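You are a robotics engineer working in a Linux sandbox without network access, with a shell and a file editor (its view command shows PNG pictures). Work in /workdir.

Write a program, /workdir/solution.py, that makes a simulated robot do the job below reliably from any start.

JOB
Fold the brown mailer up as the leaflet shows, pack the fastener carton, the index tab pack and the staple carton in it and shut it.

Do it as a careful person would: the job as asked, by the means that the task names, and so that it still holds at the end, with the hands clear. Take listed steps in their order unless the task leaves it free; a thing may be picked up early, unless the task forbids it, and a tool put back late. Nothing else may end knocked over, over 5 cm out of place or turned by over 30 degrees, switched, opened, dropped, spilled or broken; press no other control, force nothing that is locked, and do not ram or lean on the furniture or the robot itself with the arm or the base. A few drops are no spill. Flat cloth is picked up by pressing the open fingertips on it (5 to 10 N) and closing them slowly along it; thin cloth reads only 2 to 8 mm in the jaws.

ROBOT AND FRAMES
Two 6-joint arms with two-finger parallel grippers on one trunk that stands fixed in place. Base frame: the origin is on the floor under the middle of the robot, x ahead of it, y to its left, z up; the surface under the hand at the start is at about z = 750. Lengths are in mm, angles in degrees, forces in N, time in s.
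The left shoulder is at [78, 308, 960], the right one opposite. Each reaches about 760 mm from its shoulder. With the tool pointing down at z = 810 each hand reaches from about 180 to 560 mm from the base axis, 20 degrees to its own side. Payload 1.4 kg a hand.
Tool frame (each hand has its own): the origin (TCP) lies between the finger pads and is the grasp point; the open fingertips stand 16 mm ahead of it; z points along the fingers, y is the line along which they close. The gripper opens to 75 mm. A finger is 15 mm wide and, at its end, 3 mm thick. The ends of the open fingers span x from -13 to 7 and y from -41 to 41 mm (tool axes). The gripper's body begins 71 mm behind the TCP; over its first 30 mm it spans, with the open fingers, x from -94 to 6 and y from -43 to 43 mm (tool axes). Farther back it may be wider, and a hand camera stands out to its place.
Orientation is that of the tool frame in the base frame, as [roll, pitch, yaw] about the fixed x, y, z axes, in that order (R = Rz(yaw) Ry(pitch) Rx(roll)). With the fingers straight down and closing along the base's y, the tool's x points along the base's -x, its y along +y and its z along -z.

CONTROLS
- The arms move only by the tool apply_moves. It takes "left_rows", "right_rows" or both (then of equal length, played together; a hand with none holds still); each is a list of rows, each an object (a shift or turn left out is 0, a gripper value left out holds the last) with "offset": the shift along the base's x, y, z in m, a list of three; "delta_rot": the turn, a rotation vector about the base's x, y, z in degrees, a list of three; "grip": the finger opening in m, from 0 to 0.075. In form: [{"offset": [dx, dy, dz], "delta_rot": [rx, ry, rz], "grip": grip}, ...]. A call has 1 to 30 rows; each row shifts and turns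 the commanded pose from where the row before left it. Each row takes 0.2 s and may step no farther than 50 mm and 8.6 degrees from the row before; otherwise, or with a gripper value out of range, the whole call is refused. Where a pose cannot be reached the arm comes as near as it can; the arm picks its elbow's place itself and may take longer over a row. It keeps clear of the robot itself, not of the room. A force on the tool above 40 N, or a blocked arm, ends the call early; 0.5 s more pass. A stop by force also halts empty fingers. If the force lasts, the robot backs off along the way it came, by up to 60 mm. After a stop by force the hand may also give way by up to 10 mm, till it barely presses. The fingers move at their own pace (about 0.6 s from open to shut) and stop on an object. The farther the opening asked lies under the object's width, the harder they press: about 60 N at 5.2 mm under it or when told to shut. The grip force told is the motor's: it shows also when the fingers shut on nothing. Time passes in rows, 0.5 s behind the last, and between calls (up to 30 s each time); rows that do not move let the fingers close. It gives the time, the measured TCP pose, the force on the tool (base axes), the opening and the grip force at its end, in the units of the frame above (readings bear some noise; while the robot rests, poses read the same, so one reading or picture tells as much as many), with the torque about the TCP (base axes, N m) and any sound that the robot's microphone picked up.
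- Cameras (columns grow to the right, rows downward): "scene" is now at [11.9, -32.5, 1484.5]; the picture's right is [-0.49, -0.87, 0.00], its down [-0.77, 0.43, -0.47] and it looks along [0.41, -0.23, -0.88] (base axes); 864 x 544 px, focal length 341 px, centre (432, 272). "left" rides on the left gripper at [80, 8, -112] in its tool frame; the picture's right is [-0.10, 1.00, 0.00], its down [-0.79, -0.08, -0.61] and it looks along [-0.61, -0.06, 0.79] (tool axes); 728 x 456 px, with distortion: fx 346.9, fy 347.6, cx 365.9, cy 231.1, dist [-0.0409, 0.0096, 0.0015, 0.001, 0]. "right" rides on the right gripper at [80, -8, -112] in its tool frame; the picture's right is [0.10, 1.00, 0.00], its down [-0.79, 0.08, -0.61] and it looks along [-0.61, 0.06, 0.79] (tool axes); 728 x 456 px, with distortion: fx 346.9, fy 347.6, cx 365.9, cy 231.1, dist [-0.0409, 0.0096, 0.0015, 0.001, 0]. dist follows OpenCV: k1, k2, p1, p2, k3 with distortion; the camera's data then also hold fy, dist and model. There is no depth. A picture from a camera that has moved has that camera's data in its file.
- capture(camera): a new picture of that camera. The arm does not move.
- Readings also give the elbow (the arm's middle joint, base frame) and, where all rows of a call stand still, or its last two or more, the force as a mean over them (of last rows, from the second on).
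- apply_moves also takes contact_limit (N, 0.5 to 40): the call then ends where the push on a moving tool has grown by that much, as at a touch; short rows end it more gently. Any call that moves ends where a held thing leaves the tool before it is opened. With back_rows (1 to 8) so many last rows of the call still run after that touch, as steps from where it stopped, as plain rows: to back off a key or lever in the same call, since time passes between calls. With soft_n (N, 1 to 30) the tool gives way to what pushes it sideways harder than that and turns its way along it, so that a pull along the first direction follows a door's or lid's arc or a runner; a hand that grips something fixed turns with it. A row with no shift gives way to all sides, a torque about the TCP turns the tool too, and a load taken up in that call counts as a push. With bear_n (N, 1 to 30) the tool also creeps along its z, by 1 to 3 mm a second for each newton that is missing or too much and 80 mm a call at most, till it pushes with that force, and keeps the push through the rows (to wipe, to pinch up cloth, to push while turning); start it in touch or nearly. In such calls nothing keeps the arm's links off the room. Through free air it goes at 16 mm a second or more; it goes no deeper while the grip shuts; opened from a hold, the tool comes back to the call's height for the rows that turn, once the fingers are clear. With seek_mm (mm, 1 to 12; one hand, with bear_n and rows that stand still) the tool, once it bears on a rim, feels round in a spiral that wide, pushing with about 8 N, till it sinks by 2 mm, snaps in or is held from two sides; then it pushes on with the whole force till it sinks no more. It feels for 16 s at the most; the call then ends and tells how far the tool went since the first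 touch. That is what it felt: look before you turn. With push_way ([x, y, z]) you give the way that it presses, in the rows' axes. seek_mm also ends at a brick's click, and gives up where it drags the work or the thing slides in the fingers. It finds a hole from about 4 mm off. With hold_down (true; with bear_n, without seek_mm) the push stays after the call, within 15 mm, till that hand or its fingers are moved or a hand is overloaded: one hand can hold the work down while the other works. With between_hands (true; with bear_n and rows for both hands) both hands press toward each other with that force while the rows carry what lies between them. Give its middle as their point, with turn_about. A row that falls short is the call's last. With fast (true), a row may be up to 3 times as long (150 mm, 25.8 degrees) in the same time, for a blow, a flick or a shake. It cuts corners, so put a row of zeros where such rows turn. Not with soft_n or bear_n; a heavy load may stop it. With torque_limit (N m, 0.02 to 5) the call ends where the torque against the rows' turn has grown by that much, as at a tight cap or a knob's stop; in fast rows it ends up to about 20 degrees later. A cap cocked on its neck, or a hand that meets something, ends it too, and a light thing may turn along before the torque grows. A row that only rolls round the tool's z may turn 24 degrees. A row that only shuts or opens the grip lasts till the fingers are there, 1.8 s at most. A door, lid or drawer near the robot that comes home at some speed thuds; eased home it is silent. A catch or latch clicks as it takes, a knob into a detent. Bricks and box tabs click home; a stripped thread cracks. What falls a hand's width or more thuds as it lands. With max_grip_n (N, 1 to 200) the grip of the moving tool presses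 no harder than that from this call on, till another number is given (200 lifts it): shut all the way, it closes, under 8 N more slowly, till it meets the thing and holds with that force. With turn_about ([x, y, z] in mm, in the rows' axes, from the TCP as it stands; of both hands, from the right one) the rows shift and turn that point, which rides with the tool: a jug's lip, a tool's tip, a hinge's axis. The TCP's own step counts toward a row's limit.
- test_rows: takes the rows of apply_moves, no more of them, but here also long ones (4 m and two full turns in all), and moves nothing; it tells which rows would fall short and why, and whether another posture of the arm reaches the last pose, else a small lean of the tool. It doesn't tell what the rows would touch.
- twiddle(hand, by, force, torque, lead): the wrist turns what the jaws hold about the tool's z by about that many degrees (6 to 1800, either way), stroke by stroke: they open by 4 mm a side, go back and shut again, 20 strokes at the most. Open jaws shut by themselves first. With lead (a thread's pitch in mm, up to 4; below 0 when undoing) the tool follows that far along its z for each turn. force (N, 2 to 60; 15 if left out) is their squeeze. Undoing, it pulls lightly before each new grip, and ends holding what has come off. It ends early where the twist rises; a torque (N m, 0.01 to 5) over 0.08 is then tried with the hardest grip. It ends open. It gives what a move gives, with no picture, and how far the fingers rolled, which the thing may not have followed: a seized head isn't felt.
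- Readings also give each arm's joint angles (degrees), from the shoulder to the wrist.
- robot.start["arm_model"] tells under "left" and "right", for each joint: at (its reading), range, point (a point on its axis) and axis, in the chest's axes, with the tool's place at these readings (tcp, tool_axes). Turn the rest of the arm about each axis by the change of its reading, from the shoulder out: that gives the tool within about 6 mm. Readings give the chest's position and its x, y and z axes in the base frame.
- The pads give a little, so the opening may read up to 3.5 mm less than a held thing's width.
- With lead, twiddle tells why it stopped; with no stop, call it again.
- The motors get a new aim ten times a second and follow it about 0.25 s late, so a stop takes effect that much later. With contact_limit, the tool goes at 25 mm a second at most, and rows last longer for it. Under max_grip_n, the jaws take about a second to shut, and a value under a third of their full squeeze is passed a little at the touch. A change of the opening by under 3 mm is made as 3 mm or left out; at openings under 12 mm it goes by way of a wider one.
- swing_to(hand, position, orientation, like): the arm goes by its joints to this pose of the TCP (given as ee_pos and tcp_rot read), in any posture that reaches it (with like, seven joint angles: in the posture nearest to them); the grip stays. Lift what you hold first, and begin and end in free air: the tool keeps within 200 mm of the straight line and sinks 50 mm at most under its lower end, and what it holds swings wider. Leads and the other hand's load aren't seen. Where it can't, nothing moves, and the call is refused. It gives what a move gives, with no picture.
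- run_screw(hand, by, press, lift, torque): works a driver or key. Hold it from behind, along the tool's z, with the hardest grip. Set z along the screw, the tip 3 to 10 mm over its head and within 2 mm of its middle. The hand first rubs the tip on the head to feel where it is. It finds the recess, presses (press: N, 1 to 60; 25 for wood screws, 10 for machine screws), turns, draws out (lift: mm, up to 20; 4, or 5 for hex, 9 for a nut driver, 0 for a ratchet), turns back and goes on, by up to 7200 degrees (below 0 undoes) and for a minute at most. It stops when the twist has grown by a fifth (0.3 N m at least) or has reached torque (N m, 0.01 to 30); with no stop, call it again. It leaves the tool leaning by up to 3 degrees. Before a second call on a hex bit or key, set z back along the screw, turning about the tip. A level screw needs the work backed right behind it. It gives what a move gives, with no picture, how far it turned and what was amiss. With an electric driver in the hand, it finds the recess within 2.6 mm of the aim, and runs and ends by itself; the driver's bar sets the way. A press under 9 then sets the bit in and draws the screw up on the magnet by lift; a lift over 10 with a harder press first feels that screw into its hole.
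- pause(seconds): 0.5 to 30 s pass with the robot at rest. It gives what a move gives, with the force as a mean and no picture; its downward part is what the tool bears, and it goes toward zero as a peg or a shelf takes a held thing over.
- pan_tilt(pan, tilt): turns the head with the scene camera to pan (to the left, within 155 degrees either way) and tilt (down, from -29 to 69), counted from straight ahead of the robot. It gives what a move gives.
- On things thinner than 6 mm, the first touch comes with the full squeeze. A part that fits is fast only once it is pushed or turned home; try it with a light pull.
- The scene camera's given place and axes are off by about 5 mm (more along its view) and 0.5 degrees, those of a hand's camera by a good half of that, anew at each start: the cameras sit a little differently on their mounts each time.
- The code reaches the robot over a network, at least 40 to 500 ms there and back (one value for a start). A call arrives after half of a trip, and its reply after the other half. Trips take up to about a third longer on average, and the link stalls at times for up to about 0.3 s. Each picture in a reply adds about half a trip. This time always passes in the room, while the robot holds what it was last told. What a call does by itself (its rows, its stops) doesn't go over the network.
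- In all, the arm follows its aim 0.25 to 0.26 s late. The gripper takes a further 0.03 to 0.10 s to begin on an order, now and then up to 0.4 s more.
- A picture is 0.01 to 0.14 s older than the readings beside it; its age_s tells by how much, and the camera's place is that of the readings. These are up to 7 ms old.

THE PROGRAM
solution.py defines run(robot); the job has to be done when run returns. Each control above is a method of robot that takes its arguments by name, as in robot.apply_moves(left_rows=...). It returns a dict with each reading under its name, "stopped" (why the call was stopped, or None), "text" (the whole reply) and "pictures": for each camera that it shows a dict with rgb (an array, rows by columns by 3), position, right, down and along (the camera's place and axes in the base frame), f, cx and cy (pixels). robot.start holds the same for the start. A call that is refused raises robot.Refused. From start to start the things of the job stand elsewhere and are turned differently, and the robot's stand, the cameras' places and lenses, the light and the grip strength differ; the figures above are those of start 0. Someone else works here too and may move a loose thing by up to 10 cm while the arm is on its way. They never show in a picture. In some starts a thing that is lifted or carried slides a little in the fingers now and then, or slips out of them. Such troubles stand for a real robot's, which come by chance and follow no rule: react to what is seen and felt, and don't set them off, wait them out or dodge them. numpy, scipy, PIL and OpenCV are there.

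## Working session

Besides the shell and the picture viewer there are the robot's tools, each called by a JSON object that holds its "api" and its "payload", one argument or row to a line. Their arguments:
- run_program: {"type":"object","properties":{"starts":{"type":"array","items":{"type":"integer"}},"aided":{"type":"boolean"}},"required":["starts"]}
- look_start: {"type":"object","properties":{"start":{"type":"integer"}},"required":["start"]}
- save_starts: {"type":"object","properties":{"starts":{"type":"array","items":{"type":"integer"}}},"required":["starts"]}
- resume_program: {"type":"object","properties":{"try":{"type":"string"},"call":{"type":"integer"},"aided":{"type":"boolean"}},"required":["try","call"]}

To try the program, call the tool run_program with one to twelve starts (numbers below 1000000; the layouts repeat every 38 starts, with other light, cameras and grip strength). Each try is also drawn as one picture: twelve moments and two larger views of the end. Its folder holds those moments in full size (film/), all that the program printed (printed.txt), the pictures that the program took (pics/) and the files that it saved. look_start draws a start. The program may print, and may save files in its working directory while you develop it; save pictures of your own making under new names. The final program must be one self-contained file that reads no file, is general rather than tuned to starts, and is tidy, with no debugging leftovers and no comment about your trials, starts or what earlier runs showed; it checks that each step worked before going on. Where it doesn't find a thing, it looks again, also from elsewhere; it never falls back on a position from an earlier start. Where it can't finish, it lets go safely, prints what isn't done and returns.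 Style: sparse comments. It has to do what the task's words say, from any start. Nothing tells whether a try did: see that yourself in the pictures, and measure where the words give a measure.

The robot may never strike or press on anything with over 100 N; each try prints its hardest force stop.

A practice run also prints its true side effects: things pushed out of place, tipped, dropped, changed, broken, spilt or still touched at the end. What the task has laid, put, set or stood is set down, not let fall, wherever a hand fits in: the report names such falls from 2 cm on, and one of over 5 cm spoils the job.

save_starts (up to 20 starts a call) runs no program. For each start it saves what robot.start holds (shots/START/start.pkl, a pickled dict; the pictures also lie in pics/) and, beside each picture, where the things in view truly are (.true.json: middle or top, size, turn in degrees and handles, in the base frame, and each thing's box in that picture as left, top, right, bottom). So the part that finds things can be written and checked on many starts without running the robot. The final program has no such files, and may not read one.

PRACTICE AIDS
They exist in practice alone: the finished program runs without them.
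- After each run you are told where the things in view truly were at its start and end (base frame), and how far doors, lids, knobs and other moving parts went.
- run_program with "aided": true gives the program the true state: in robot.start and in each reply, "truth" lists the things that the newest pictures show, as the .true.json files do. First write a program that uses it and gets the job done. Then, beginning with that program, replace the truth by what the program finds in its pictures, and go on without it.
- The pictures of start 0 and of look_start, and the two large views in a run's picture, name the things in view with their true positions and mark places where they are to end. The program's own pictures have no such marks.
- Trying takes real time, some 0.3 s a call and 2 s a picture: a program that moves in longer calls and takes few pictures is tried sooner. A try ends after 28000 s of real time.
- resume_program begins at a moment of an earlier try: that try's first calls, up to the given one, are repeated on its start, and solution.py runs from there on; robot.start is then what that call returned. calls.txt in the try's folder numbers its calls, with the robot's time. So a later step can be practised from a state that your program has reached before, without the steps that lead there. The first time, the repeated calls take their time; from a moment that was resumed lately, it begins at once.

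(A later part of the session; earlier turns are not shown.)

```bash
cd /workdir && sed -n 440,1005p src/e_job.py
```

```text
        rig, u, spot, stand = self.rig, 52, (-35, 35), (26, 7, 80)

        def pose(a):
            return stance(-14, np.interp(a, (20, 150), (35, 20)), 0)

        if self.folds['front'] > 75:
            return
        if self.folds['back'] < 3.5 and not near(self.M, self.home, 15, 5):
            self.place_blank()
        self.pin('left', -20, 85, (34, 10, 70), 19)
        self.peel(u)
        rig.move('right', self.to('right', (u, -140, 10), pose(20), speed=60), self.to('right', (u, -131, 4), pose(20), speed=30),
                 self.to('right', (u, -116, 4), pose(20), speed=20))
        self.rise('left', height=40)
        rig.move('left', *[self.to('left', (*spot, z), stand, push=(0, 0, -force), speed=speed)
                           for z, force, speed in ((40, 0, 120), (15, 0, 40), (CARD, 0, 15), (CARD, 22, 25))])
        self.note('pinned')
        self.crease('right', 'front', lambda a: (u, -114), pose, 150, 10, 156, last=5)
        self.rise('left')
        self.folds.update({'left front ear': -27, 'right front ear': -27})
        self.free(*HANDS)
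        self.check('front', 75, 'base', 'back', 'left front ear', 'right front ear')

    def crease_front_ear(self, s):
        hand, name = SIDE[s], SIDE[s] + ' front ear'

        def pose(a):
            return stance(-20, 8, np.interp(a, (-50, 165), (0, 55))) if s > 0 else stance(30, 0, 108)

        self.hold_blank(SIDE[-s])
        self.rig.arms[hand].point = MIDDLE
        first = self.to(hand, self.spot(name, s * 130, -95, -62, -4)[0], pose(-62), 0)
        self.over(hand, first)
        self.rig.move(hand, first)
        self.crease(hand, name, lambda a: (s * 130, -95), pose, 60, -45, 155, z=-4, watched=True)
        self.check(name, 68, 'back', 'front')

    def lift_back_ear(self, s, pose):
        """The back wall's crease has kept a slight bend, so a fingertip fits under the ear's far corner."""
        rig, hand, name, v = self.rig, SIDE[s], SIDE[s] + ' back ear', 102

        def on_edge(a):
            p, inward = self.spot(name, s * 138, v, a, -3)
            return self.to(hand, p, pose, push=1.6 * inward + 1.5 * vec(-s * cosd(a), 0, -sind(a)), speed=35)

        self.over(hand, self.to(hand, (s * 156, v, 0), pose, 0))
        rig.move(hand, self.to(hand, (s * 156, v, 12), pose, speed=90))
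        rig.settle(hand)
        rig.move(hand, self.to(hand, (s * 154, v, 1), pose, push=(0, 0, -2), speed=18))
        for force in (2, 3.2, 4.4, 5.6):
            rig.move(hand, self.to(hand, (s * 137, v, 1), pose, push=(-s * force, 0, -1.5), speed=18))
            self.note(f'wedged {force}')
            if s * self.where(hand)[0] < 148:
                break
        rig.move(hand, *map(on_edge, (6, 18, 30, 42, 54, 62)))
        rig.wait(SET_TIME / 2)
        self.note('lifted')
        rig.move(hand, self.to(hand, (s * 135, v, 70), pose, speed=50))

    def crease_back_ear(self, s):
        rig, hand, name, v = self.rig, SIDE[s], SIDE[s] + ' back ear', 92

        def pose(a):
            return stance(-s * np.interp(a, (20, 160), (33, 25)), 13 if s > 0 else 8, 90 if s > 0 else 80)

        if s > 0:
            self.hold_blank('left')
        else:
            self.pin('right', 45, 25, (0, 6, 0), 16)
            self.locate('back', 'front')
        rig.arms[hand].point = TIP
        if self.folds[name] < 20:
            self.lift_back_ear(s, pose(0))
            rig.move(hand, self.to(hand, (s * 160, v, 60), pose(0)))
        else:
            self.over(hand, self.to(hand, (s * 160, v, 0), pose(0), 0))
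        rig.move(hand, self.to(hand, (s * 160, v, 25), pose(0), speed=90), self.to(hand, (s * 150, v, 7), pose(0), speed=50))
        self.note('beside')
        self.crease(hand, name, lambda a: (s * np.interp(a, (110, 160), (122, 130)), v), pose, 48, 10, 163, last=1.25, z=-3,
                    watched=True)
        self.check(name, 68, 'back', 'front')

    # ------------------------------------------------------------ back wall and sides

    def stand_front_wall(self):
        """Sets the held front wall to lean out a little, so that the inner walls get past it."""
        for _ in range(4):
            normal = self.M[:3, :3].T @ self.rig.arms['left'].pose[:3, 1]
            self.folds['front'] = 90 - np.degrees(np.arctan(normal[2] / normal[1]))
            self.note(f'front {self.folds["front"]:.1f}')
            if abs(self.folds['front'] - 88.7) < .8:
                return
            self.carry('left', self.M, press=8, front=88.7)

    def raise_back_wall(self):
        """Turns the back wall up by its right ear, grasp after grasp, and keeps hold of it."""
        name = 'right back ear'
        for k in range(5):
            self.locate('back', name)
            start = self.folds['back']
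            spot = np.interp(start, (10, 35), (110, 117)), np.interp(start, (10, 35), (85, 95))
            p = self.spot(name, *spot)[0] + (0, 0, 25)
            lean = next((a for a in range(-14, 10, 2) if at_ease('right', self.to('right', p, (0, a, 90)).T)), 10)
            lean = max(lean, start - 52)
            self.pinch('right', name, *spot, astride(180 - lean + start), opening=30)
            goal = start + 46 - lean
            if goal > 93 - 2.5 * k:
                break
            self.carry('right', self.M, press=2, back=min(goal, 80), **{name: 92})
            self.rig.wait(SET_TIME)
            self.carry('right', self.M, press=0, back=.63 * self.folds['back'] - 5)
            self.free('right')
        else:
            raise Trouble('the back wall does not come up')
        self.carry('right', self.M, press=2, back=60, **{name: 88})
        self.stand_front_wall()
        self.free('left')
        self.carry('right', shifted(self.M, (20, 0, 0)), press=5, back=95)
        self.press('right', 12)
        self.folds.update(back=92, lid=-1.2)

    def ease_back_wall(self):
        """Lets the back wall lean out a little, so that the side wall gets past the lid's wing."""
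        arm = self.rig.arms['right']
        self.press('right', 6)
        for _ in range(6):
            view = self.locate('back', 'front', 'left outer')
            self.folds['back'] = max(np.arange(60, 97, .5), key=lambda a: Edges(
                view, self.M, {**self.folds, 'back': a}, ('lid', 'flap', 'left wing')).score())
            self.note(f'back {self.folds["back"]}')
            off = 87.7 - self.folds['back']
            if abs(off) < 1.3 or off > 10:
                break
            turn = self.M @ PANELS['back'].fold(np.clip(off, -4, 4)) @ inv(self.M)
            self.rig.move('right', To(turn @ arm.goal, push=arm.push, speed=20))
        if abs(off) > 3.5:
            raise Trouble('the back wall does not stand upright')

    def side_stop(self, s, u, z, tu, tv, opening=0, push=(0, 0, 0), speed=50):
        """A stop at a side wall, for the tip of the finger that is nearer to the box's middle."""
        R = stance(-s * tu, tv, 90)
        return self.to(SIDE[s], (s * u, -2, z) + (opening / 2 + 1.5) * R[:, 1] * np.sign(s * R[0, 1]), R, opening, push, speed)

    def wedge_side(self, s):
        """One hand tilts the box, which lifts a side's far edge off the table; the other puts its fingertips under it."""
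        rig, hand, holder, finger = self.rig, SIDE[s], SIDE[-s], partial(self.side_stop, s)
        rig.arms[hand].point = TIP
        held, before = rig.here(holder), self.where(holder)
        edge = self.M @ frame((-s * 93, 0, 0))
        tilted = edge @ frame(R=ry(-s * 4.5)) @ inv(edge) @ held.T
        self.over(hand, finger(254, 0, 33, 10))
        rig.both({hand: [finger(254, 14, 33, 10, speed=90)], holder: [To(tilted, push=held.push / 2, speed=15)]})
        rig.settle(hand)
        self.note('tilted')
        rig.move(hand, finger(250, 4, 33, 10, speed=25), finger(222, 4, 33, 10, speed=25))
        rig.move(holder, To(held.T, push=held.push, speed=15))
        self.M = self.M @ frame((self.where(holder) - before) * (1, 1, 0))
        self.folds[hand + ' outer'] = 5
        self.note('wedged')

    def roll_side(self, s):
        """Stands an outer wall up, rolls the inner wall over the ears and presses its tabs into their slots."""
        rig, hand, finger = self.rig, SIDE[s], partial(self.side_stop, s)
        arm, clicks = rig.arms[hand], rig.clicks
        outer, top, inner = family(hand + ' outer')

        def on_wall(a, rolled, tu, tv, opening, force):
            T = placed({outer: a, top: rolled / 2, inner: rolled / 2}, inner)
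            p = apply(T, (s * (np.interp(a, (10, 70), (222, 205)) + np.interp(rolled, (90, 170), (0, 14))), 0, -1.5))
            return finger(s * p[0], p[2], tu, tv, opening, force * T[:3, 2], 35)

        rig.move(hand, *[on_wall(a, min(a, 12), np.interp(a, (0, 90), (33, 24)), np.interp(a, (0, 70), (10, 32)), 0, 1.2)
                         for a in np.linspace(8, 90, 8)])
        self.note('upright', 'scene')
        stops = [on_wall(90, rolled, tu, 34, opening, np.interp(rolled, (30, 50, 130), (4, 3.3, 3)))
                 for rolled, tu, opening in ((30, 24, 0), (45, 24, 20), (60, 23, 55), (75, 22, 62), (90, 20, 62),
                                             (110, 16, 56), (130, 8, 46))]
        rig.move(hand, *stops[:4])
        added = 0
        for stop in stops[4:]:
            added = rig.follow(hand, stop, unit(stop.push), max(added, 0), within=12)
            self.note(f'rolling {added:.1f} {arm.short @ unit(stop.push):.1f}', 'scene')
        # The wall may stop the hand here; the squeeze then shows whether it is in place.
        with suppress(Trouble):
            rig.move(hand, finger(56, 30, 3, 34, 40, (0, 0, -3), 30), finger(57, 12, 0, 34, 38, (0, 0, -2), 30))
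            self.note('deep')
            rig.move(hand, *[finger(93.5 - opening, 12, 0, 34, opening) for opening in range(34, 9, -4)])
        squeezing = arm.goal
        for v in (16, 28, 22, 16):
            with suppress(Trouble):
                self.seat_wall(hand, squeezing, v, clicks + 2)
            if rig.clicks >= clicks + 2:
                self.folds.update({outer: 90, top: 90, inner: 90, hand + ' front ear': 90, hand + ' back ear': 90})
                return
        raise Trouble(f'the tabs of the {hand} wall do not click home')

    def seat_wall(self, hand, squeezing, v, clicks):
        """Squeezes a double wall, then presses on its top with the palm while the fingers keep the tabs over the slots."""
        rig, arm = self.rig, self.rig.arms[hand]
        rig.move(hand, To(squeezing, speed=30), *[To(squeezing, 0)] * 6)
        self.note('squeezed', 'scene')
        seated = 6 < arm.opening < 13
        rig.move(hand, *[To(squeezing, 17 if seated else 40)] * 3)
        if not seated:
            return
        above = self.to(hand, (self.where(hand)[0], v, 23), (0, 42, 90), speed=30)
        rig.move(hand, above, *[To(above.T, 0)] * 6)
        self.note('regripped')
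        arm.point, rig.squeeze, low = PALM, 5, shifted(above.T, (0, 0, -12))
        try:
            for opening, force in ((0, 12), (0, 19), (17, 19)):
                if rig.clicks < clicks:
                    rig.move(hand, To(low, None, (0, 0, -force), 25), *[To(low, opening, (0, 0, -force), 300)] * 4)
                    self.note(f'pressed {force} {rig.clicks - clicks + 2}')
            rig.move(hand, To(low, 17, speed=25))
        finally:
            arm.point, rig.squeeze = TIP, 200

    def fold_left_side(self):
        self.free('right')
        self.hold_blank('left')
        self.raise_back_wall()
        self.ease_back_wall()
        self.wedge_side(-1)
        self.ease_back_wall()
        self.roll_side(-1)
        self.grip_wall('left')

    def fold_right_side(self):
        walls = ('back', 'front', 'right back ear', 'right front ear')
        self.free('right')
        self.locate(*walls)
        self.hold_wall(-1)
        self.carry('left', WALL_PLACE)
        self.locate(*walls)
        self.hold_wall(-1)
        self.press('left', 8)
        self.locate(*walls)
        self.wedge_side(1)
        self.roll_side(1)

    # ------------------------------------------------------------ the goods

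    def find_goods(self, name):
        for pan in (-15, 15, 40, -45):
            self.turn_head(pan)
            C = find_carton(self.rig.look('scene'), name, TABLE + BOARD, (430, 50), 450)
            if C is not None:
                break
        if pan != -15:
            self.turn_head(-15)
        if C is None:
            raise Trouble(f'the {name} is nowhere to be seen')
        return C

    def in_box(self, C):
        return (np.abs(apply(inv(self.M), C[:3, 3])[:2]) < (95, 65)).all()

    def grasp(self, name, C):
        """The left hand's pose across a carton's width."""
        C = C if -112 < yaw_of(C) <= 68 else C @ frame(R=rz(180))
        for side in range(0, 17, 2):
            for turn in (0, 8, -8, 16, -16):
                G = C @ frame(R=rz(turn))
                R = stance(CARTON_LEAN, side * np.sign(G[0, 1]), 0)
                T = G @ frame(vec(-4, 0, 2.5 + sind(side) * (GOODS[name][0][1] / 2 + 9)) - R @ TIP, R)
                q = inverse('left', shifted(T, (0, 0, 20)))
                if slack(q) > 8 and q[2] > 40:
                    return T
        raise Trouble(f'the {name} is out of reach')

    def pick(self, name, C):
        rig, arm, width = self.rig, self.rig.arms['left'], GOODS[name][0][1]
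        arm.point = TIP

        def look():
            return find_carton(rig.look('left'), name, TABLE + BOARD, C[:2, 3], 150)

        for turn in range(7):
            T = self.grasp(name, C)
            roll = inverse('left', T)[5]
            T = frame(T[:3, 3], rz(np.clip(roll, -85, 85) - roll) @ T[:3, :3])
            rig.swing({'left': (self.aloft('left', T @ frame((18, 0, -100)), 90), 75)})
            before, C = C, look()
            self.note(f'carton {before[:3, 3]} {yaw_of(before):.1f}' + ('' if C is None else f' {C[:3, 3]} {yaw_of(C):.1f}'), 'left')
            if C is None:
                self.park('left')
                C = self.find_goods(name)
                continue
            if gap(before, C)[0] > 25:
                continue
            T = self.grasp(name, C)
            above = To(shifted(T, (0, 0, 26)), width + 18)
            rig.move('left', above)
            rig.settle('left')
            seen = look()
            self.note('hover ' + ('' if seen is None else f' {seen[:3, 3]} {yaw_of(seen):.1f}'), 'left')
            if turn > 2 if seen is None else (np.abs(apply(inv(C), seen[:3, 3])[:2]) < (12, 7)).all():
                rig.move('left', To(T, speed=40), To(shifted(T, (0, 0, -BOARD - 2)), speed=18))
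                sunk = apply(T, TIP)[2] - apply(arm.pose, TIP)[2]
                self.note(f'sunk {sunk:.1f}')
                if sunk > -5:
                    T = shifted(T, (0, 0, 2.5 - sunk))
                    rig.move('left', To(T, speed=20))
                    rig.settle('left', within=3.5, tries=2)
                    rig.squeeze = 12
                    rig.move('left', *[To(T, 0, speed=300)] * 7)
                    self.note(f'gripped {arm.opening:.1f}')
                    if abs(arm.opening - width) < 5:
                        self.picked_at = T
                        rig.move('left', To(shifted(T, (0, 0, 15)), speed=40),
                                 To(self.aloft('left', shifted(T, (-15, max(150 - T[1, 3], 0), 0)), 45)))
                        return
                    self.release(width + 18)
            rig.move('left', above)
            self.rise('left')
        raise Trouble(f'the {name} does not get into the hand')

    def release(self, opening):
        T = self.rig.arms['left'].goal
        self.rig.move('left', To(T, speed=20), *[To(T, opening, speed=300)] * 4, To(shifted(T, (0, 0, 25)), speed=50))
        self.rig.squeeze, self.picked_at = 200, None

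    def set_box(self):
        """Sets the box where the left hand can reach into it."""
        if not self.held:
            self.locate('lid')
        if not near(self.M, PACK_PLACE, 20, 7):
            self.hold_wall(1)
            self.free('left')
            self.carry('right', PACK_PLACE)
            self.free('right')
            self.locate('lid')

    def deliver(self, name):
        """Sets the held carton down on the stack in the box; False if it has slipped out on the way."""
        rig, arm, width = self.rig, self.rig.arms['left'], GOODS[name][0][1]

        def at(u, v, z, **how):
            return self.to('left', (u - 4, v + 2, z), (CARTON_LEAN, 3, 0), **how)

        self.locate()
        way = [at(-290, -10, 78), at(-190, -25, 108), at(-90, -20, 108), at(0, 0, 108)]
        rig.move('left', *way)
        self.locate()
        rig.move('left', at(0, 0, 108, speed=60))
        rig.settle('left')
        self.note(f'over {arm.opening:.1f}', 'left')
        holding = arm.opening > width - 5
        if holding:
            rig.move('left', at(0, 0, self.level + 15, speed=70))
            rig.settle('left')
            rig.move('left', at(0, 0, self.level + 3, speed=20), at(0, 0, self.level + 3, push=(0, 0, -3), speed=20))
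            self.note('down')
        self.release(width + 8)
        rig.move('left', at(0, 0, 108), *way[::-1])
        self.park('left')
        return holding

    def pack(self, name):
        self.set_box()
        for _ in range(4):
            C = self.find_goods(name)
            if not self.in_box(C):
                self.pick(name, C)
            if self.in_box(C) or self.deliver(name):
                self.level += GOODS[name][0][2]
                return
        raise Trouble(f'the {name} keeps slipping from the fingers')

    # ------------------------------------------------------------ the lid

    def crease_wing(self, s):
        """Takes one finger round the wing's hinge and squeezes the wing against the lid."""
        rig, hand, name = self.rig, SIDE[s], SIDE[s] + ' wing'
        lean, v, span, depth = (60, 186.6, 52, 36) if s > 0 else (76, 173.6, 49, 33)
        self.hold_box(-s, WING_PLACE[s])
        rig.arms[hand].point = MIDDLE

        def normal(a):
            return placed({**self.folds, name: a}, name)[:3, 2]

        def at(a, radius, opening, pushing=False, speed=45):
            L = placed({**self.folds, 'lid': self.folds['lid'] + pushing * np.interp(a, (0, 14, 36, 90), (0, 9, 9, 0))}, 'lid')
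            p = apply(L, (s * (82 + radius * cosd(a)), v, CARD / 2 + radius * sind(a) - opening / 2))
            force = pushing * np.interp(a, (0, 14, 30, 45, 100, 125), (0, 2.5, 2.5, 2, 1.9, 0))
            return self.to(hand, p, L[:3, :3] @ astride(-90 - s * lean, s), opening, force * normal(a), speed)

        def squeezing(a, pushing=False):
            radius = np.interp(a, (40, 65, 110, 163), (span, 46, 41, depth / cosd(17)))
            return at(a, radius, radius * sind(a) + np.interp(a, (100, 163), (7, 2.7)) if a > 90 else 50, pushing)

        behind = at(-22, span - 2, 50, speed=70)
        rig.swing({hand: (shifted(behind.T, self.M[:3, :3] @ vec(s * 45, 0, 15)), 50)})
        rig.move(hand, behind)
        rig.settle(hand)
        self.note('behind')
        rig.move(hand, squeezing(0))
        added = 0
        for a in (14, 25, 36, 48, 60, 75, 90):
            added = rig.follow(hand, squeezing(a, True), self.M[:3, :3] @ normal(a), added, within=4)
            self.note(f'wing {a} {added:.1f} {rig.arms[hand].short @ self.M[:3, :3] @ normal(a):.1f}')
        rig.move(hand, *[squeezing(a, True) for a in np.linspace(100, 163, 7)])
        rig.wait(SET_TIME)
        self.note('squeezed', 'scene')
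        rig.move(hand, *[squeezing(a) for a in np.linspace(155, 75, 7)], at(40, 100, 50, speed=90))
        self.folds[name] = 95
        self.park(hand)
        self.check(name, 70, 'lid')

    def crease_flap(self):
        rig = self.rig
        self.hold_box(1, WING_PLACE[-1])
        rig.arms['left'].point = MIDDLE
        start = self.folds['flap']

        def at(a, u, opening, speed=40):
            T = placed({**self.folds, 'flap': a, 'lid': np.interp(a, (80, 116), (self.folds['lid'], -12))}, 'flap')
            return self.to('left', apply(T, (u, 268, CARD / 2)), T[:3, :3] @ astride(0, -1), opening, speed=speed)

        rig.swing({'left': (at(start, -135, 44).T, 44)})
        rig.move('left', at(start, -56, 44, 70))
        rig.settle('left')
        rig.move('left', *[at(start, -56, g, 50) for g in (20, 10, 0, 0, 0, 0)])
        self.note('pinched')
        if not .5 < rig.arms['left'].opening < 5:
            raise Trouble('the flap is not between the fingers')
        rig.move('left', *[at(a, -56, 0) for a in np.linspace(start, 116, 13)[1:]])
        rig.wait(SET_TIME)
        self.note('bent')
        rig.move('left', *[at(a, -56, 0) for a in np.linspace(116, 68, 6)[1:]], *[at(68, -56, 24)] * 3, at(68, -150, 24, 80))
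        self.folds['flap'] = 63
        self.check('flap', 52, 'lid')

    def shut_lid(self):
        """Squeezes the corner of lid and tuck flap, brings the flap in behind the front wall and presses the lid down."""
        if self.folds['lid'] > 84:
            return
        if self.held or not near(self.M, LID_PLACE, 15, 5):
            self.hold_box(1, LID_PLACE)
            self.free('right')
        self.locate('lid', 'flap')
        rig, turn, first, rest = self.rig, self.M[:3, :3], self.folds['lid'], self.folds['flap']
        rig.arms['left'].point, rig.arms['right'].point = vec(5, 0, 16), TIP
        backstop = [self.to('right', p, (-36, lean, 90), 0, speed=speed) for p, lean, speed in
                    (((120, 72, 105), 12, 90), ((55, 74, 60), 6, 90), ((30, 70, 28), 2, 60), ((30, 61, 28), 2, 20))]

        def on(name, lid, flap, along):
            return apply(placed({**self.folds, 'lid': lid, 'flap': flap}, name), (0, 237.8 + along, 0))

        def onward(a):
            return vec(0, -cosd(a), -sind(a))

        def between(rear, front, push):
            span = rear - front
            R = rx(np.degrees(np.arctan2(span[2], span[1]))) @ stance(54, 0, 0)
            return self.to('left', (rear + front) / 2, R, np.linalg.norm(span), push, 35)

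        def folding(flap, force):
            front = on('flap', first, flap, np.interp(flap, (60, 100), (53, 46)))
            return between(front - 70 * onward(first - 15), front, force * onward(first + flap + 15))

        def corner(lid):
            push = np.interp(lid, (25, 50), (4.5, 3)) * onward(lid + 104) + np.interp(lid, (10, 25), (2.2, 1.6)) * onward(lid + 14)
            return between(on('lid', lid, 114, -30), on('flap', lid, 114, 45), push)

        def closing(lid, span, slope):
            rear = on('lid', lid, 0, -30)
            return between(rear, rear + span * onward(slope), 3.8 * onward(lid))

        above = folding(rest - 20, 0)
        rig.swing({'left': (shifted(above.T, turn @ vec(-100, 0, 10)), 70)})
        rig.move('left', above)
        rig.settle('left')
        self.note('above')
        rig.move('left', folding(rest, 0), *[folding(a, 2.8) for a in np.linspace(rest + 10, 110, 5)])
        self.note('pushed', 'scene')
        added, backed = 0, False
        for lid in np.arange(65, min(first + 2, 60), -6)[::-1]:
            # From here on the push would slide the box, so the right hand's shut fingers back it up.
            if lid > 30 and not backed:
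                rig.swing({'right': (backstop[0].T, 0)})
                rig.move('right', *backstop[1:3])
                rig.settle('right')
                rig.move('right', backstop[3])
                backed = True
            added = rig.follow('left', corner(lid), turn @ onward(lid + 14), added)
            self.note(f'lid {lid} {added:.1f} {rig.arms["left"].short @ turn @ onward(lid + 14):.1f}')
        self.note('entered', 'scene')
        rig.move('left', closing(68, 45, 36), closing(72, 45, 22), closing(77, 60, 20))
        self.note('tucked', 'scene')
        rig.move('left', closing(82, 60, 20), closing(90, 60, 20))
        self.note('down')
        self.press('left', 5)
        self.note('pressed', 'scene')
        self.press('left', 0)
        self.rise('left', height=130)
        rig.move('right', *backstop[2::-1])
        self.park(*HANDS)
        self.folds.update(lid=90, flap=90)
        self.check('lid', 84)

    # ------------------------------------------------------------ the whole

    def back_off(self):
        """Sets down what is carried, lets go of the mailer and takes both hands away, each to its own side."""
        rig = self.rig
        with suppress(Trouble):
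            if self.picked_at is not None:
                self.rise('left', height=110)
                rig.move('left', To(self.aloft('left', self.picked_at, 110)), To(shifted(self.picked_at, (0, 0, 15))),
                         To(self.picked_at, speed=25))
                self.release(min(rig.arms['left'].opening + 18, 75))
        rig.squeeze = 200
        for s, hand in sorted(SIDE.items(), key=lambda item: item[1] in self.held):
            arm = rig.arms[hand]
            with suppress(Trouble):
                if not near(arm.goal, PARK[hand], 3, 2):
                    self.let_go(hand, np.clip(arm.opening + 16, 24, 75))
                    aside = s * max(170 - s * self.where(hand)[0], 0) * self.M[:3, 0]
                    rig.move(hand, To(self.aloft(hand, shifted(arm.goal, aside), CLEAR)))
            with suppress(Trouble):
                self.park(hand)
        self.held.clear()
        self.free()

    def steps(self):
        """What is to be done, how, and the folds that a failed try leaves in doubt."""
        return [('laying the blank out', self.place_blank, None),
                ('the front wall', self.crease_front_wall, ('back', 'front')),
                ('the left back ear', lambda: self.crease_back_ear(-1), ('left back ear',)),
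                ('the left front ear', lambda: self.crease_front_ear(-1), ('left front ear',)),
                ('the right front ear', lambda: self.crease_front_ear(1), ('right front ear',)),
                ('the right back ear', lambda: self.crease_back_ear(1), ('right back ear',)),
                ('the back wall and the left side', self.fold_left_side, ('back',)),
                ('the right side', self.fold_right_side, ()),
                *[(f'packing the {name}', lambda name=name: self.pack(name), ()) for name in GOODS],
                ('the right wing', lambda: self.crease_wing(1), ('right wing',)),
                ('the tuck flap', self.crease_flap, ('flap',)),
                ('the left wing', lambda: self.crease_wing(-1), ('left wing',)),
                ('shutting the lid', self.shut_lid, ('lid',))]

    def attempt(self, what, step, doubts):
        for again in range(4):
            try:
                if again and doubts is not None:
                    self.locate(unsure=doubts)
                step()
                return True
            except Trouble as trouble:
                print(f'Trouble with {what}: {trouble}.')
                self.note('trouble', 'scene')
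                self.back_off()
        return False

    def work(self):
        steps = self.steps()
        for k, step in enumerate(steps):
            if not self.attempt(*step):
                print('Not done: ' + ', '.join(what for what, *_ in steps[k:]) + '.')
                return
        print('The mailer is folded, packed and shut.')


def run(robot):
    Job(Rig(robot)).work()
```

```bash
cd /workdir && cat src/d_rig.py src/b_box.py; cat dev/driver.py; cat dev/seat.sh; cat dev/g
```

```text
from c_cam import *


# ---------------------------------------------------------------- moving the arms

class To:
    """A place on a hand's way: the tool's pose, the opening, the push (N) and the speed (mm a second)."""

    def __init__(self, T, grip=None, push=(0, 0, 0), speed=120):
        self.T, self.grip, self.push, self.speed = T, grip, vec(*push), speed


def route(A, stops, about):
    rows = []
    for B in stops:
        grip = A.grip if B.grip is None else B.grip
        pace = B.speed / 5
        far = np.linalg.norm(apply(B.T, about) - apply(A.T, about))
        n = int(np.ceil(max(1, far / pace, gap(A.T, B.T)[1] / min(7, pace / 1.5), abs(grip - A.grip) / max(pace, 12),
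                            np.linalg.norm(B.push - A.push) / max(pace / 2, 2.5))))
        rows += [To(blend(A.T, B.T, t, about), A.grip + (grip - A.grip) * t, A.push + (B.push - A.push) * t)
                 for t in np.arange(1, n + 1) / n]
        A = rows[-1]
    return rows


class Rig:
    def __init__(self, robot):
        self.robot = robot
        self.arms = {h: Arm(h, robot.start) for h in HANDS}
        self.clicks = 0
        self.squeeze = 200
        self.sightings = []
        self.tips = []
        self.scene_error = np.eye(4)
        self.misfit = np.inf

    def call(self, name, **args):
        try:
            return getattr(self.robot, name)(**args)
        except self.robot.Refused as refusal:
            for arm in self.arms.values():
                arm.stay()
            raise Trouble(f'{name} was refused: {refusal}') from None

    def here(self, hand):
        arm = self.arms[hand]
        return To(arm.goal, arm.grip, arm.push)

    def play(self, paths):
        """Plays rows of (true pose, grip) with each joint led by its friction."""
        n = max(map(len, paths.values()))
        plans = {}
        for h, path in paths.items():
            arm = self.arms[h]
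            aim, way, plan = arm.aim, arm.way, []
            for row in path + path[-1:] * (n - len(path)):
                q = arm.joints_for(row.T)
                if slack(q) < -1:
                    raise Trouble(f'the {h} arm cannot reach {row.T[:3, 3].round()} (joints {q.round()})')
                way = np.clip(way + (q - aim) / .12, -1, 1)
                aim = q
                plan.append((aim, way, row.grip, row.push))
            plans[h] = plan
        self.send(plans)

    def send(self, plans):
        """Plays steps of (joints, way, grip, push); where a thing merely slips from the jaws, it goes on."""
        rows, steps = {h: [] for h in plans}, []
        for k, step in enumerate(zip(*plans.values())):
            targets = {}
            for h, (aim, way, _, push) in zip(plans, step):
                arm = self.arms[h]
                q = aim + arm.lead(aim, way) + give(h, aim + arm.offset, push, arm.point)
                q = np.clip(q, LIMITS[:, 0] + (1, 1, -4, .5, .5, .5), LIMITS[:, 1] - .5)
                targets[h] = forward(h, q)
            parts = int(max(np.ceil(max(np.divide(gap(self.arms[h].command, T), (49, 8.4)))) for h, T in targets.items()))
            parts = max(parts, 1)
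            steps += [k] * parts
            for h, (aim, way, grip, push) in zip(plans, step):
                arm = self.arms[h]
                row = {'offset': ((targets[h][:3, 3] - arm.command[:3, 3]) / parts / 1000).tolist(),
                       'delta_rot': (to_rotvec(targets[h][:3, :3] @ arm.command[:3, :3].T) / parts).tolist(),
                       'grip': float(np.clip(grip, 0, 75)) / 1000}
                rows[h] += [row] * parts
                arm.command, arm.aim, arm.way, arm.grip, arm.push = targets[h], aim, way, grip, push
        reached = True
        for a in range(0, len(steps), 30):
            reply = self.call('apply_moves', **{h + '_rows': r[a:a + 30] for h, r in rows.items()}, max_grip_n=self.squeeze)
            self.take(reply)
            why = reply['stopped']
            slipped = why and re.search(r'row (\d+).*left the tool', why)
            if slipped:
                k = steps[a + int(slipped[1]) - 1]
                for arm in self.arms.values():
                    arm.command = arm.reading
                still = {h: [(arm.aim, arm.way, arm.grip, arm.push)] * (steps[-1] + 1) for h, arm in self.arms.items()}
                return self.send({h: plan[k:] for h, plan in {**still, **plans}.items()})
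            if why:
                for arm in self.arms.values():
                    arm.stay()
                raise Trouble(why)
            for far, turned in re.findall(r'short by ([\d.]+) mm and ([\d.]+) deg', reply['text']):
                reached &= float(far) < 12 and float(turned) < 6
        if not reached:
            raise Trouble('a pose was out of reach')

    def take(self, reply):
        for arm in self.arms.values():
            arm.read(reply)
        self.clicks += sum(line.count('click') for line in reply['text'].split('\n') if line.startswith('heard'))

    def move(self, hand, *stops):
        self.both({hand: stops})

    def both(self, stops):
        self.play({h: route(self.here(h), s, self.arms[h].point) for h, s in stops.items()})

    def swing(self, goals):
        """Takes hands through free air by their joints; goals holds a (pose, grip) for each."""
        paths = {}
        for h, (T, grip) in goals.items():
            arm = self.arms[h]
            q = arm.joints_for(T)
            n = int(np.ceil(max(np.abs(q - arm.aim).max() / 5, gap(arm.goal, T)[0] / 32, 1))) + 2
            ease = np.linspace(0, 1, n + 1)[1:]
            ease = .5 * ease + .25 * (1 - np.cos(np.pi * ease))
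            paths[h] = [To(forward(h, arm.aim + (q - arm.aim) * t + arm.offset), arm.grip if grip is None else grip)
                        for t in ease]
            paths[h].append(paths[h][-1])
            arm.trim = np.zeros(6)
        self.play(paths)
        for h in goals:
            self.arms[h].learn()

    def settle(self, *hands, within=1.2, tries=3):
        """Nudges joints that have stuck short of their aim or slid past it."""
        for _ in range(tries):
            plans = {}
            for h in hands:
                arm = self.arms[h]
                if gap(arm.pose, arm.goal)[0] < within:
                    continue
                miss = np.clip(arm.miss, -.7, .7)
                way = np.where(np.abs(miss) > .12, np.sign(miss), arm.way)
                arm.trim = np.clip(arm.trim + np.where(way == arm.way, .8, .4) * miss, -1.3, 1.3)
                plans[h] = [(arm.aim, way, arm.grip, arm.push)] * 2
            if not plans:
                return
            self.send(plans)

    def follow(self, hand, stop, way, added, within=np.inf):
        """Goes to a stop with some push added along a way, and gives the push that its lag calls for next."""
        arm = self.arms[hand]
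        for _ in range(4):
            self.move(hand, To(stop.T, stop.grip, stop.push + added * way, stop.speed))
            lever = levers(hand, arm.q, arm.point)
            stiffness = way @ np.linalg.solve(lever.T @ (lever / STIFFNESS[:, None]) / 1000 + np.eye(3), way)
            short = arm.short @ way
            added = np.clip(added + .45 * stiffness * short, -2.5, 2.5)
            if short < within:
                break
        return added

    def look(self, name):
        view = View(name, self.call('capture', camera=name)['pictures'][name])
        if name == 'scene':
            view.T = view.told @ self.scene_error
            return view
        arm = self.arms[name]
        view.q = inverse(name, view.told @ inv(camera_mount(name))) - arm.PLAY * arm.way
        view.T = forward(name, view.q + arm.offset) @ arm.mount
        view.hide(hand_solids(arm.opening), 12, arm.mount)
        return view

    def calibrate(self, guesses):
        """Fits the joints' offsets, the cameras' seats and each place of the blank to all sightings."""
        def unpack(x):
            offsets, seats = {}, {}
            for h, k in zip(HANDS, (0, 12)):
                mount = camera_mount(h)
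                offsets[h] = x[k:k + 6]
                seats[h] = frame(mount[:3, 3] + x[k + 6:k + 9], from_rotvec(x[k + 9:k + 12]) @ mount[:3, :3])
            blanks = [flat(M[0, 3] + d[0], M[1, 3] + d[1], yaw_of(M) + d[2])
                      for M, d in zip(guesses, x[24:].reshape(-1, 3))]
            return blanks, offsets, seats

        spread = np.r_[np.tile([1.2, 1, 1, 3, 2.5, 2.5, 3, 3, 3, .4, .4, .4], 2), np.tile([7, 7, .6], len(guesses))]

        def residuals(x):
            blanks, offsets, seats = unpack(x)
            r = [x / spread]
            for h, q, T, k in self.sightings:
                E = inv(forward(h, q + offsets[h])) @ blanks[k] @ T @ inv(seats[h])
                r += [E[:3, 3] / .8, to_rotvec(E[:3, :3]) / .25]
            for view, tip, uv in self.tips:
                r.append((view.project(tip, seats[view.name]) - uv) / .7)
            return np.concatenate(r)

        x = 0 * spread
        for _ in range(4):
            r, step = residuals(x), 0 * x
            J = np.array([(residuals(x + d) - r) / .01 for d in .01 * np.eye(len(x))]).T
            for _ in range(12):
                w = (1 + (r + J @ step) ** 2) ** -.5
                step = -np.linalg.solve(J.T @ (J * w[:, None]), J.T @ (w * r))
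            x = x + step
        blanks, offsets, seats = unpack(x)
        for h, arm in self.arms.items():
            arm.offset, arm.mount = offsets[h], seats[h]
        self.misfit = np.percentile(np.abs(residuals(x)[len(x):]), 80)
        return blanks[-1]

    def wait(self, seconds):
        self.take(self.call('pause', seconds=seconds))
from a_base import *


# ---------------------------------------------------------------- the mailer
# Its frame: u to the right, v to the back, the origin under the middle of its base.
# The base's own fold is how far it is tipped up about its back crease.

def arc(centre, r, a0, a1, n=5):
    return [(centre[0] + r * cosd(a), centre[1] + r * sind(a)) for a in np.linspace(a0, a1, n)]


def mirrored(points):
    return [(-u, v) for u, v in points[::-1]]


SIDE = {1: 'right', -1: 'left'}
EAR = [(89.9, 60.5), (140, 61), (143.3, 64.5), (143.3, 109), (118, 123.7), (89.9, 124.3)]
WING = [(82, 128), (92, 130.5), (105, 136.5), (118, 147), (130, 160), (142, 177), (142, 209), (82, 231)]
FLAP = [(78, 237.8)] + arc((62, 283.9), 16, 0, 90)


class Panel:
    """A stiff piece of the blank; it folds up about a line that lies `far` along `out`."""

    def __init__(self, parent, out, far, outline):
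        self.parent, self.outline = parent, np.array(outline, float)
        self.out = vec(*out, 0)
        self.pivot = self.out * far + vec(0, 0, CARD / 2)

    def fold(self, angle):
        R = rx(angle * self.out[1]) if self.out[1] else ry(-angle * self.out[0])
        return frame(self.pivot - R @ self.pivot, R)

    def sides(self):
        """Both ends and the outward normal of each side."""
        A, B = self.outline, np.roll(self.outline, -1, 0)
        N = (B - A)[:, ::-1] * (1, -1) / np.linalg.norm(B - A, axis=1, keepdims=True)
        return A, B, N


def panels():
    def box(u0, u1, v0, v1):
        return [(u0, v0), (u1, v0), (u1, v1), (u0, v1)]

    found = {'base': Panel(None, (0, -1), -57.5, box(-93.2, 93.2, -57.5, 57.5)),
             'front': Panel('base', (0, -1), 57.5, box(-89.9, 89.9, -126.2, -57.5)),
             'back': Panel('base', (0, 1), 57.5, box(-89.9, 89.9, 57.5, 126.6)),
             'lid': Panel('back', (0, 1), 126.6, box(-82, 82, 126.6, 237.8)),
             'flap': Panel('lid', (0, 1), 237.8, FLAP + mirrored(FLAP))}
    for s, side in SIDE.items():
        for name, parent, far, outline in (
                ('front ear', 'front', 89.9, [(u, -v) for u, v in EAR[::-1]]),
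                ('back ear', 'back', 89.9, EAR),
                ('wing', 'lid', 82, WING),
                ('outer', 'base', 93.2, box(93.2, 162.3, -59, 59)),
                ('top', side + ' outer', 162.3, box(162.3, 169.1, -54.5, 54.5)),
                ('inner', side + ' top', 169.1, [(169.1, -54.5), (234.5, -52.5), (234.5, 52.5), (169.1, 54.5)])):
            found[f'{side} {name}'] = Panel(parent, (s, 0), far, outline if s > 0 else mirrored(outline))
    return found


PANELS = panels()


def placed(folds, name):
    """The frame that takes a panel from its place in the flat blank to where the folds put it."""
    panel = PANELS[name]
    T = panel.fold(folds.get(name, 0))
    return T if panel.parent is None else placed(folds, panel.parent) @ T


def astride(heading, flip=1):
    """Jaws on both faces of a flat panel, the fingers pointing along it."""
    z, y = vec(cosd(heading), sind(heading), 0), vec(0, 0, flip)
    return np.c_[np.cross(y, z), y, z]
import sys; sys.path.insert(0,'/workdir/src')
from dbg import *
import traceback
def run(robot):
    job=start(robot); rig=job.rig
    try: job.work()
    except Exception as e:
        print('TB',' < '.join(f'{f.name}:{f.lineno}' for f in traceback.extract_tb(e.__traceback__)[::-1]),repr(e)); job.note('FAILED','scene')
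for d in runs/$1_start*; do [ -f $d/out.txt ] || continue; echo "${d:5} $(sed -n '/checkpoint s6/,/checkpoint s8/p' $d/out.txt | grep -E 'deep|squeezed|pressed|regripped|rolling|checkpoint s7' | python3 -c "
import sys,re
side='l'
o=[]; last=''
for l in sys.stdin:
    if 'checkpoint' in l: side='r'; o.append('||'); continue
    g=lambda k: (lambda m: round(float(m[1])) if m else 90)(re.search(' '+k+r'=([\d.]+)',l))
    t,i=g(side+'t'),g(side+'i'); h=re.search(side.upper()+r'\[([^]]*)\]o(\d+)',l)
    z=float(h[1].split()[2])
    if 'rolling' in l: last=f'[F{g(\"F\")} B{g(\"B\")} be{g(side+\"be\")} fe{g(side+\"fe\")}]'
    elif 'deep' in l: o.append(last+f' D{z:.0f}')
    elif 'squeezed' in l: o.append(f'S{t}/{i}o{h[2]}')
    elif 'regripped' in l: o.append(f'G{t}/{i}o{h[2]}')
    else: o.append(f'{t}/{i}o{h[2]}'+('*'*int(re.search(r'pressed \d+ (\d)',l)[1])))
print(' '.join(o))")"; done | cut -c1-230
#!/bin/bash
# g RUNPREFIX START from to : lines of a run's log between two call numbers
awk -v a=$3 -v b=$4 '{n=0; if ($1 ~ /^#/) n=substr($1,2)+0; else if ($1=="!!") n=$2+0; if (n>=a && n<=b) print}' /workdir/runs/$1_start$2/out.txt | sed -E 's/ (F|B|lfe|rfe|lbe|rbe|lo|ro|lt|rt|li|ri)=(89|90)\.[0-9]//g; s/; the commanded pose is now the measured one//; s/  +/ /g' | cut -c1-${W:-230}
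```

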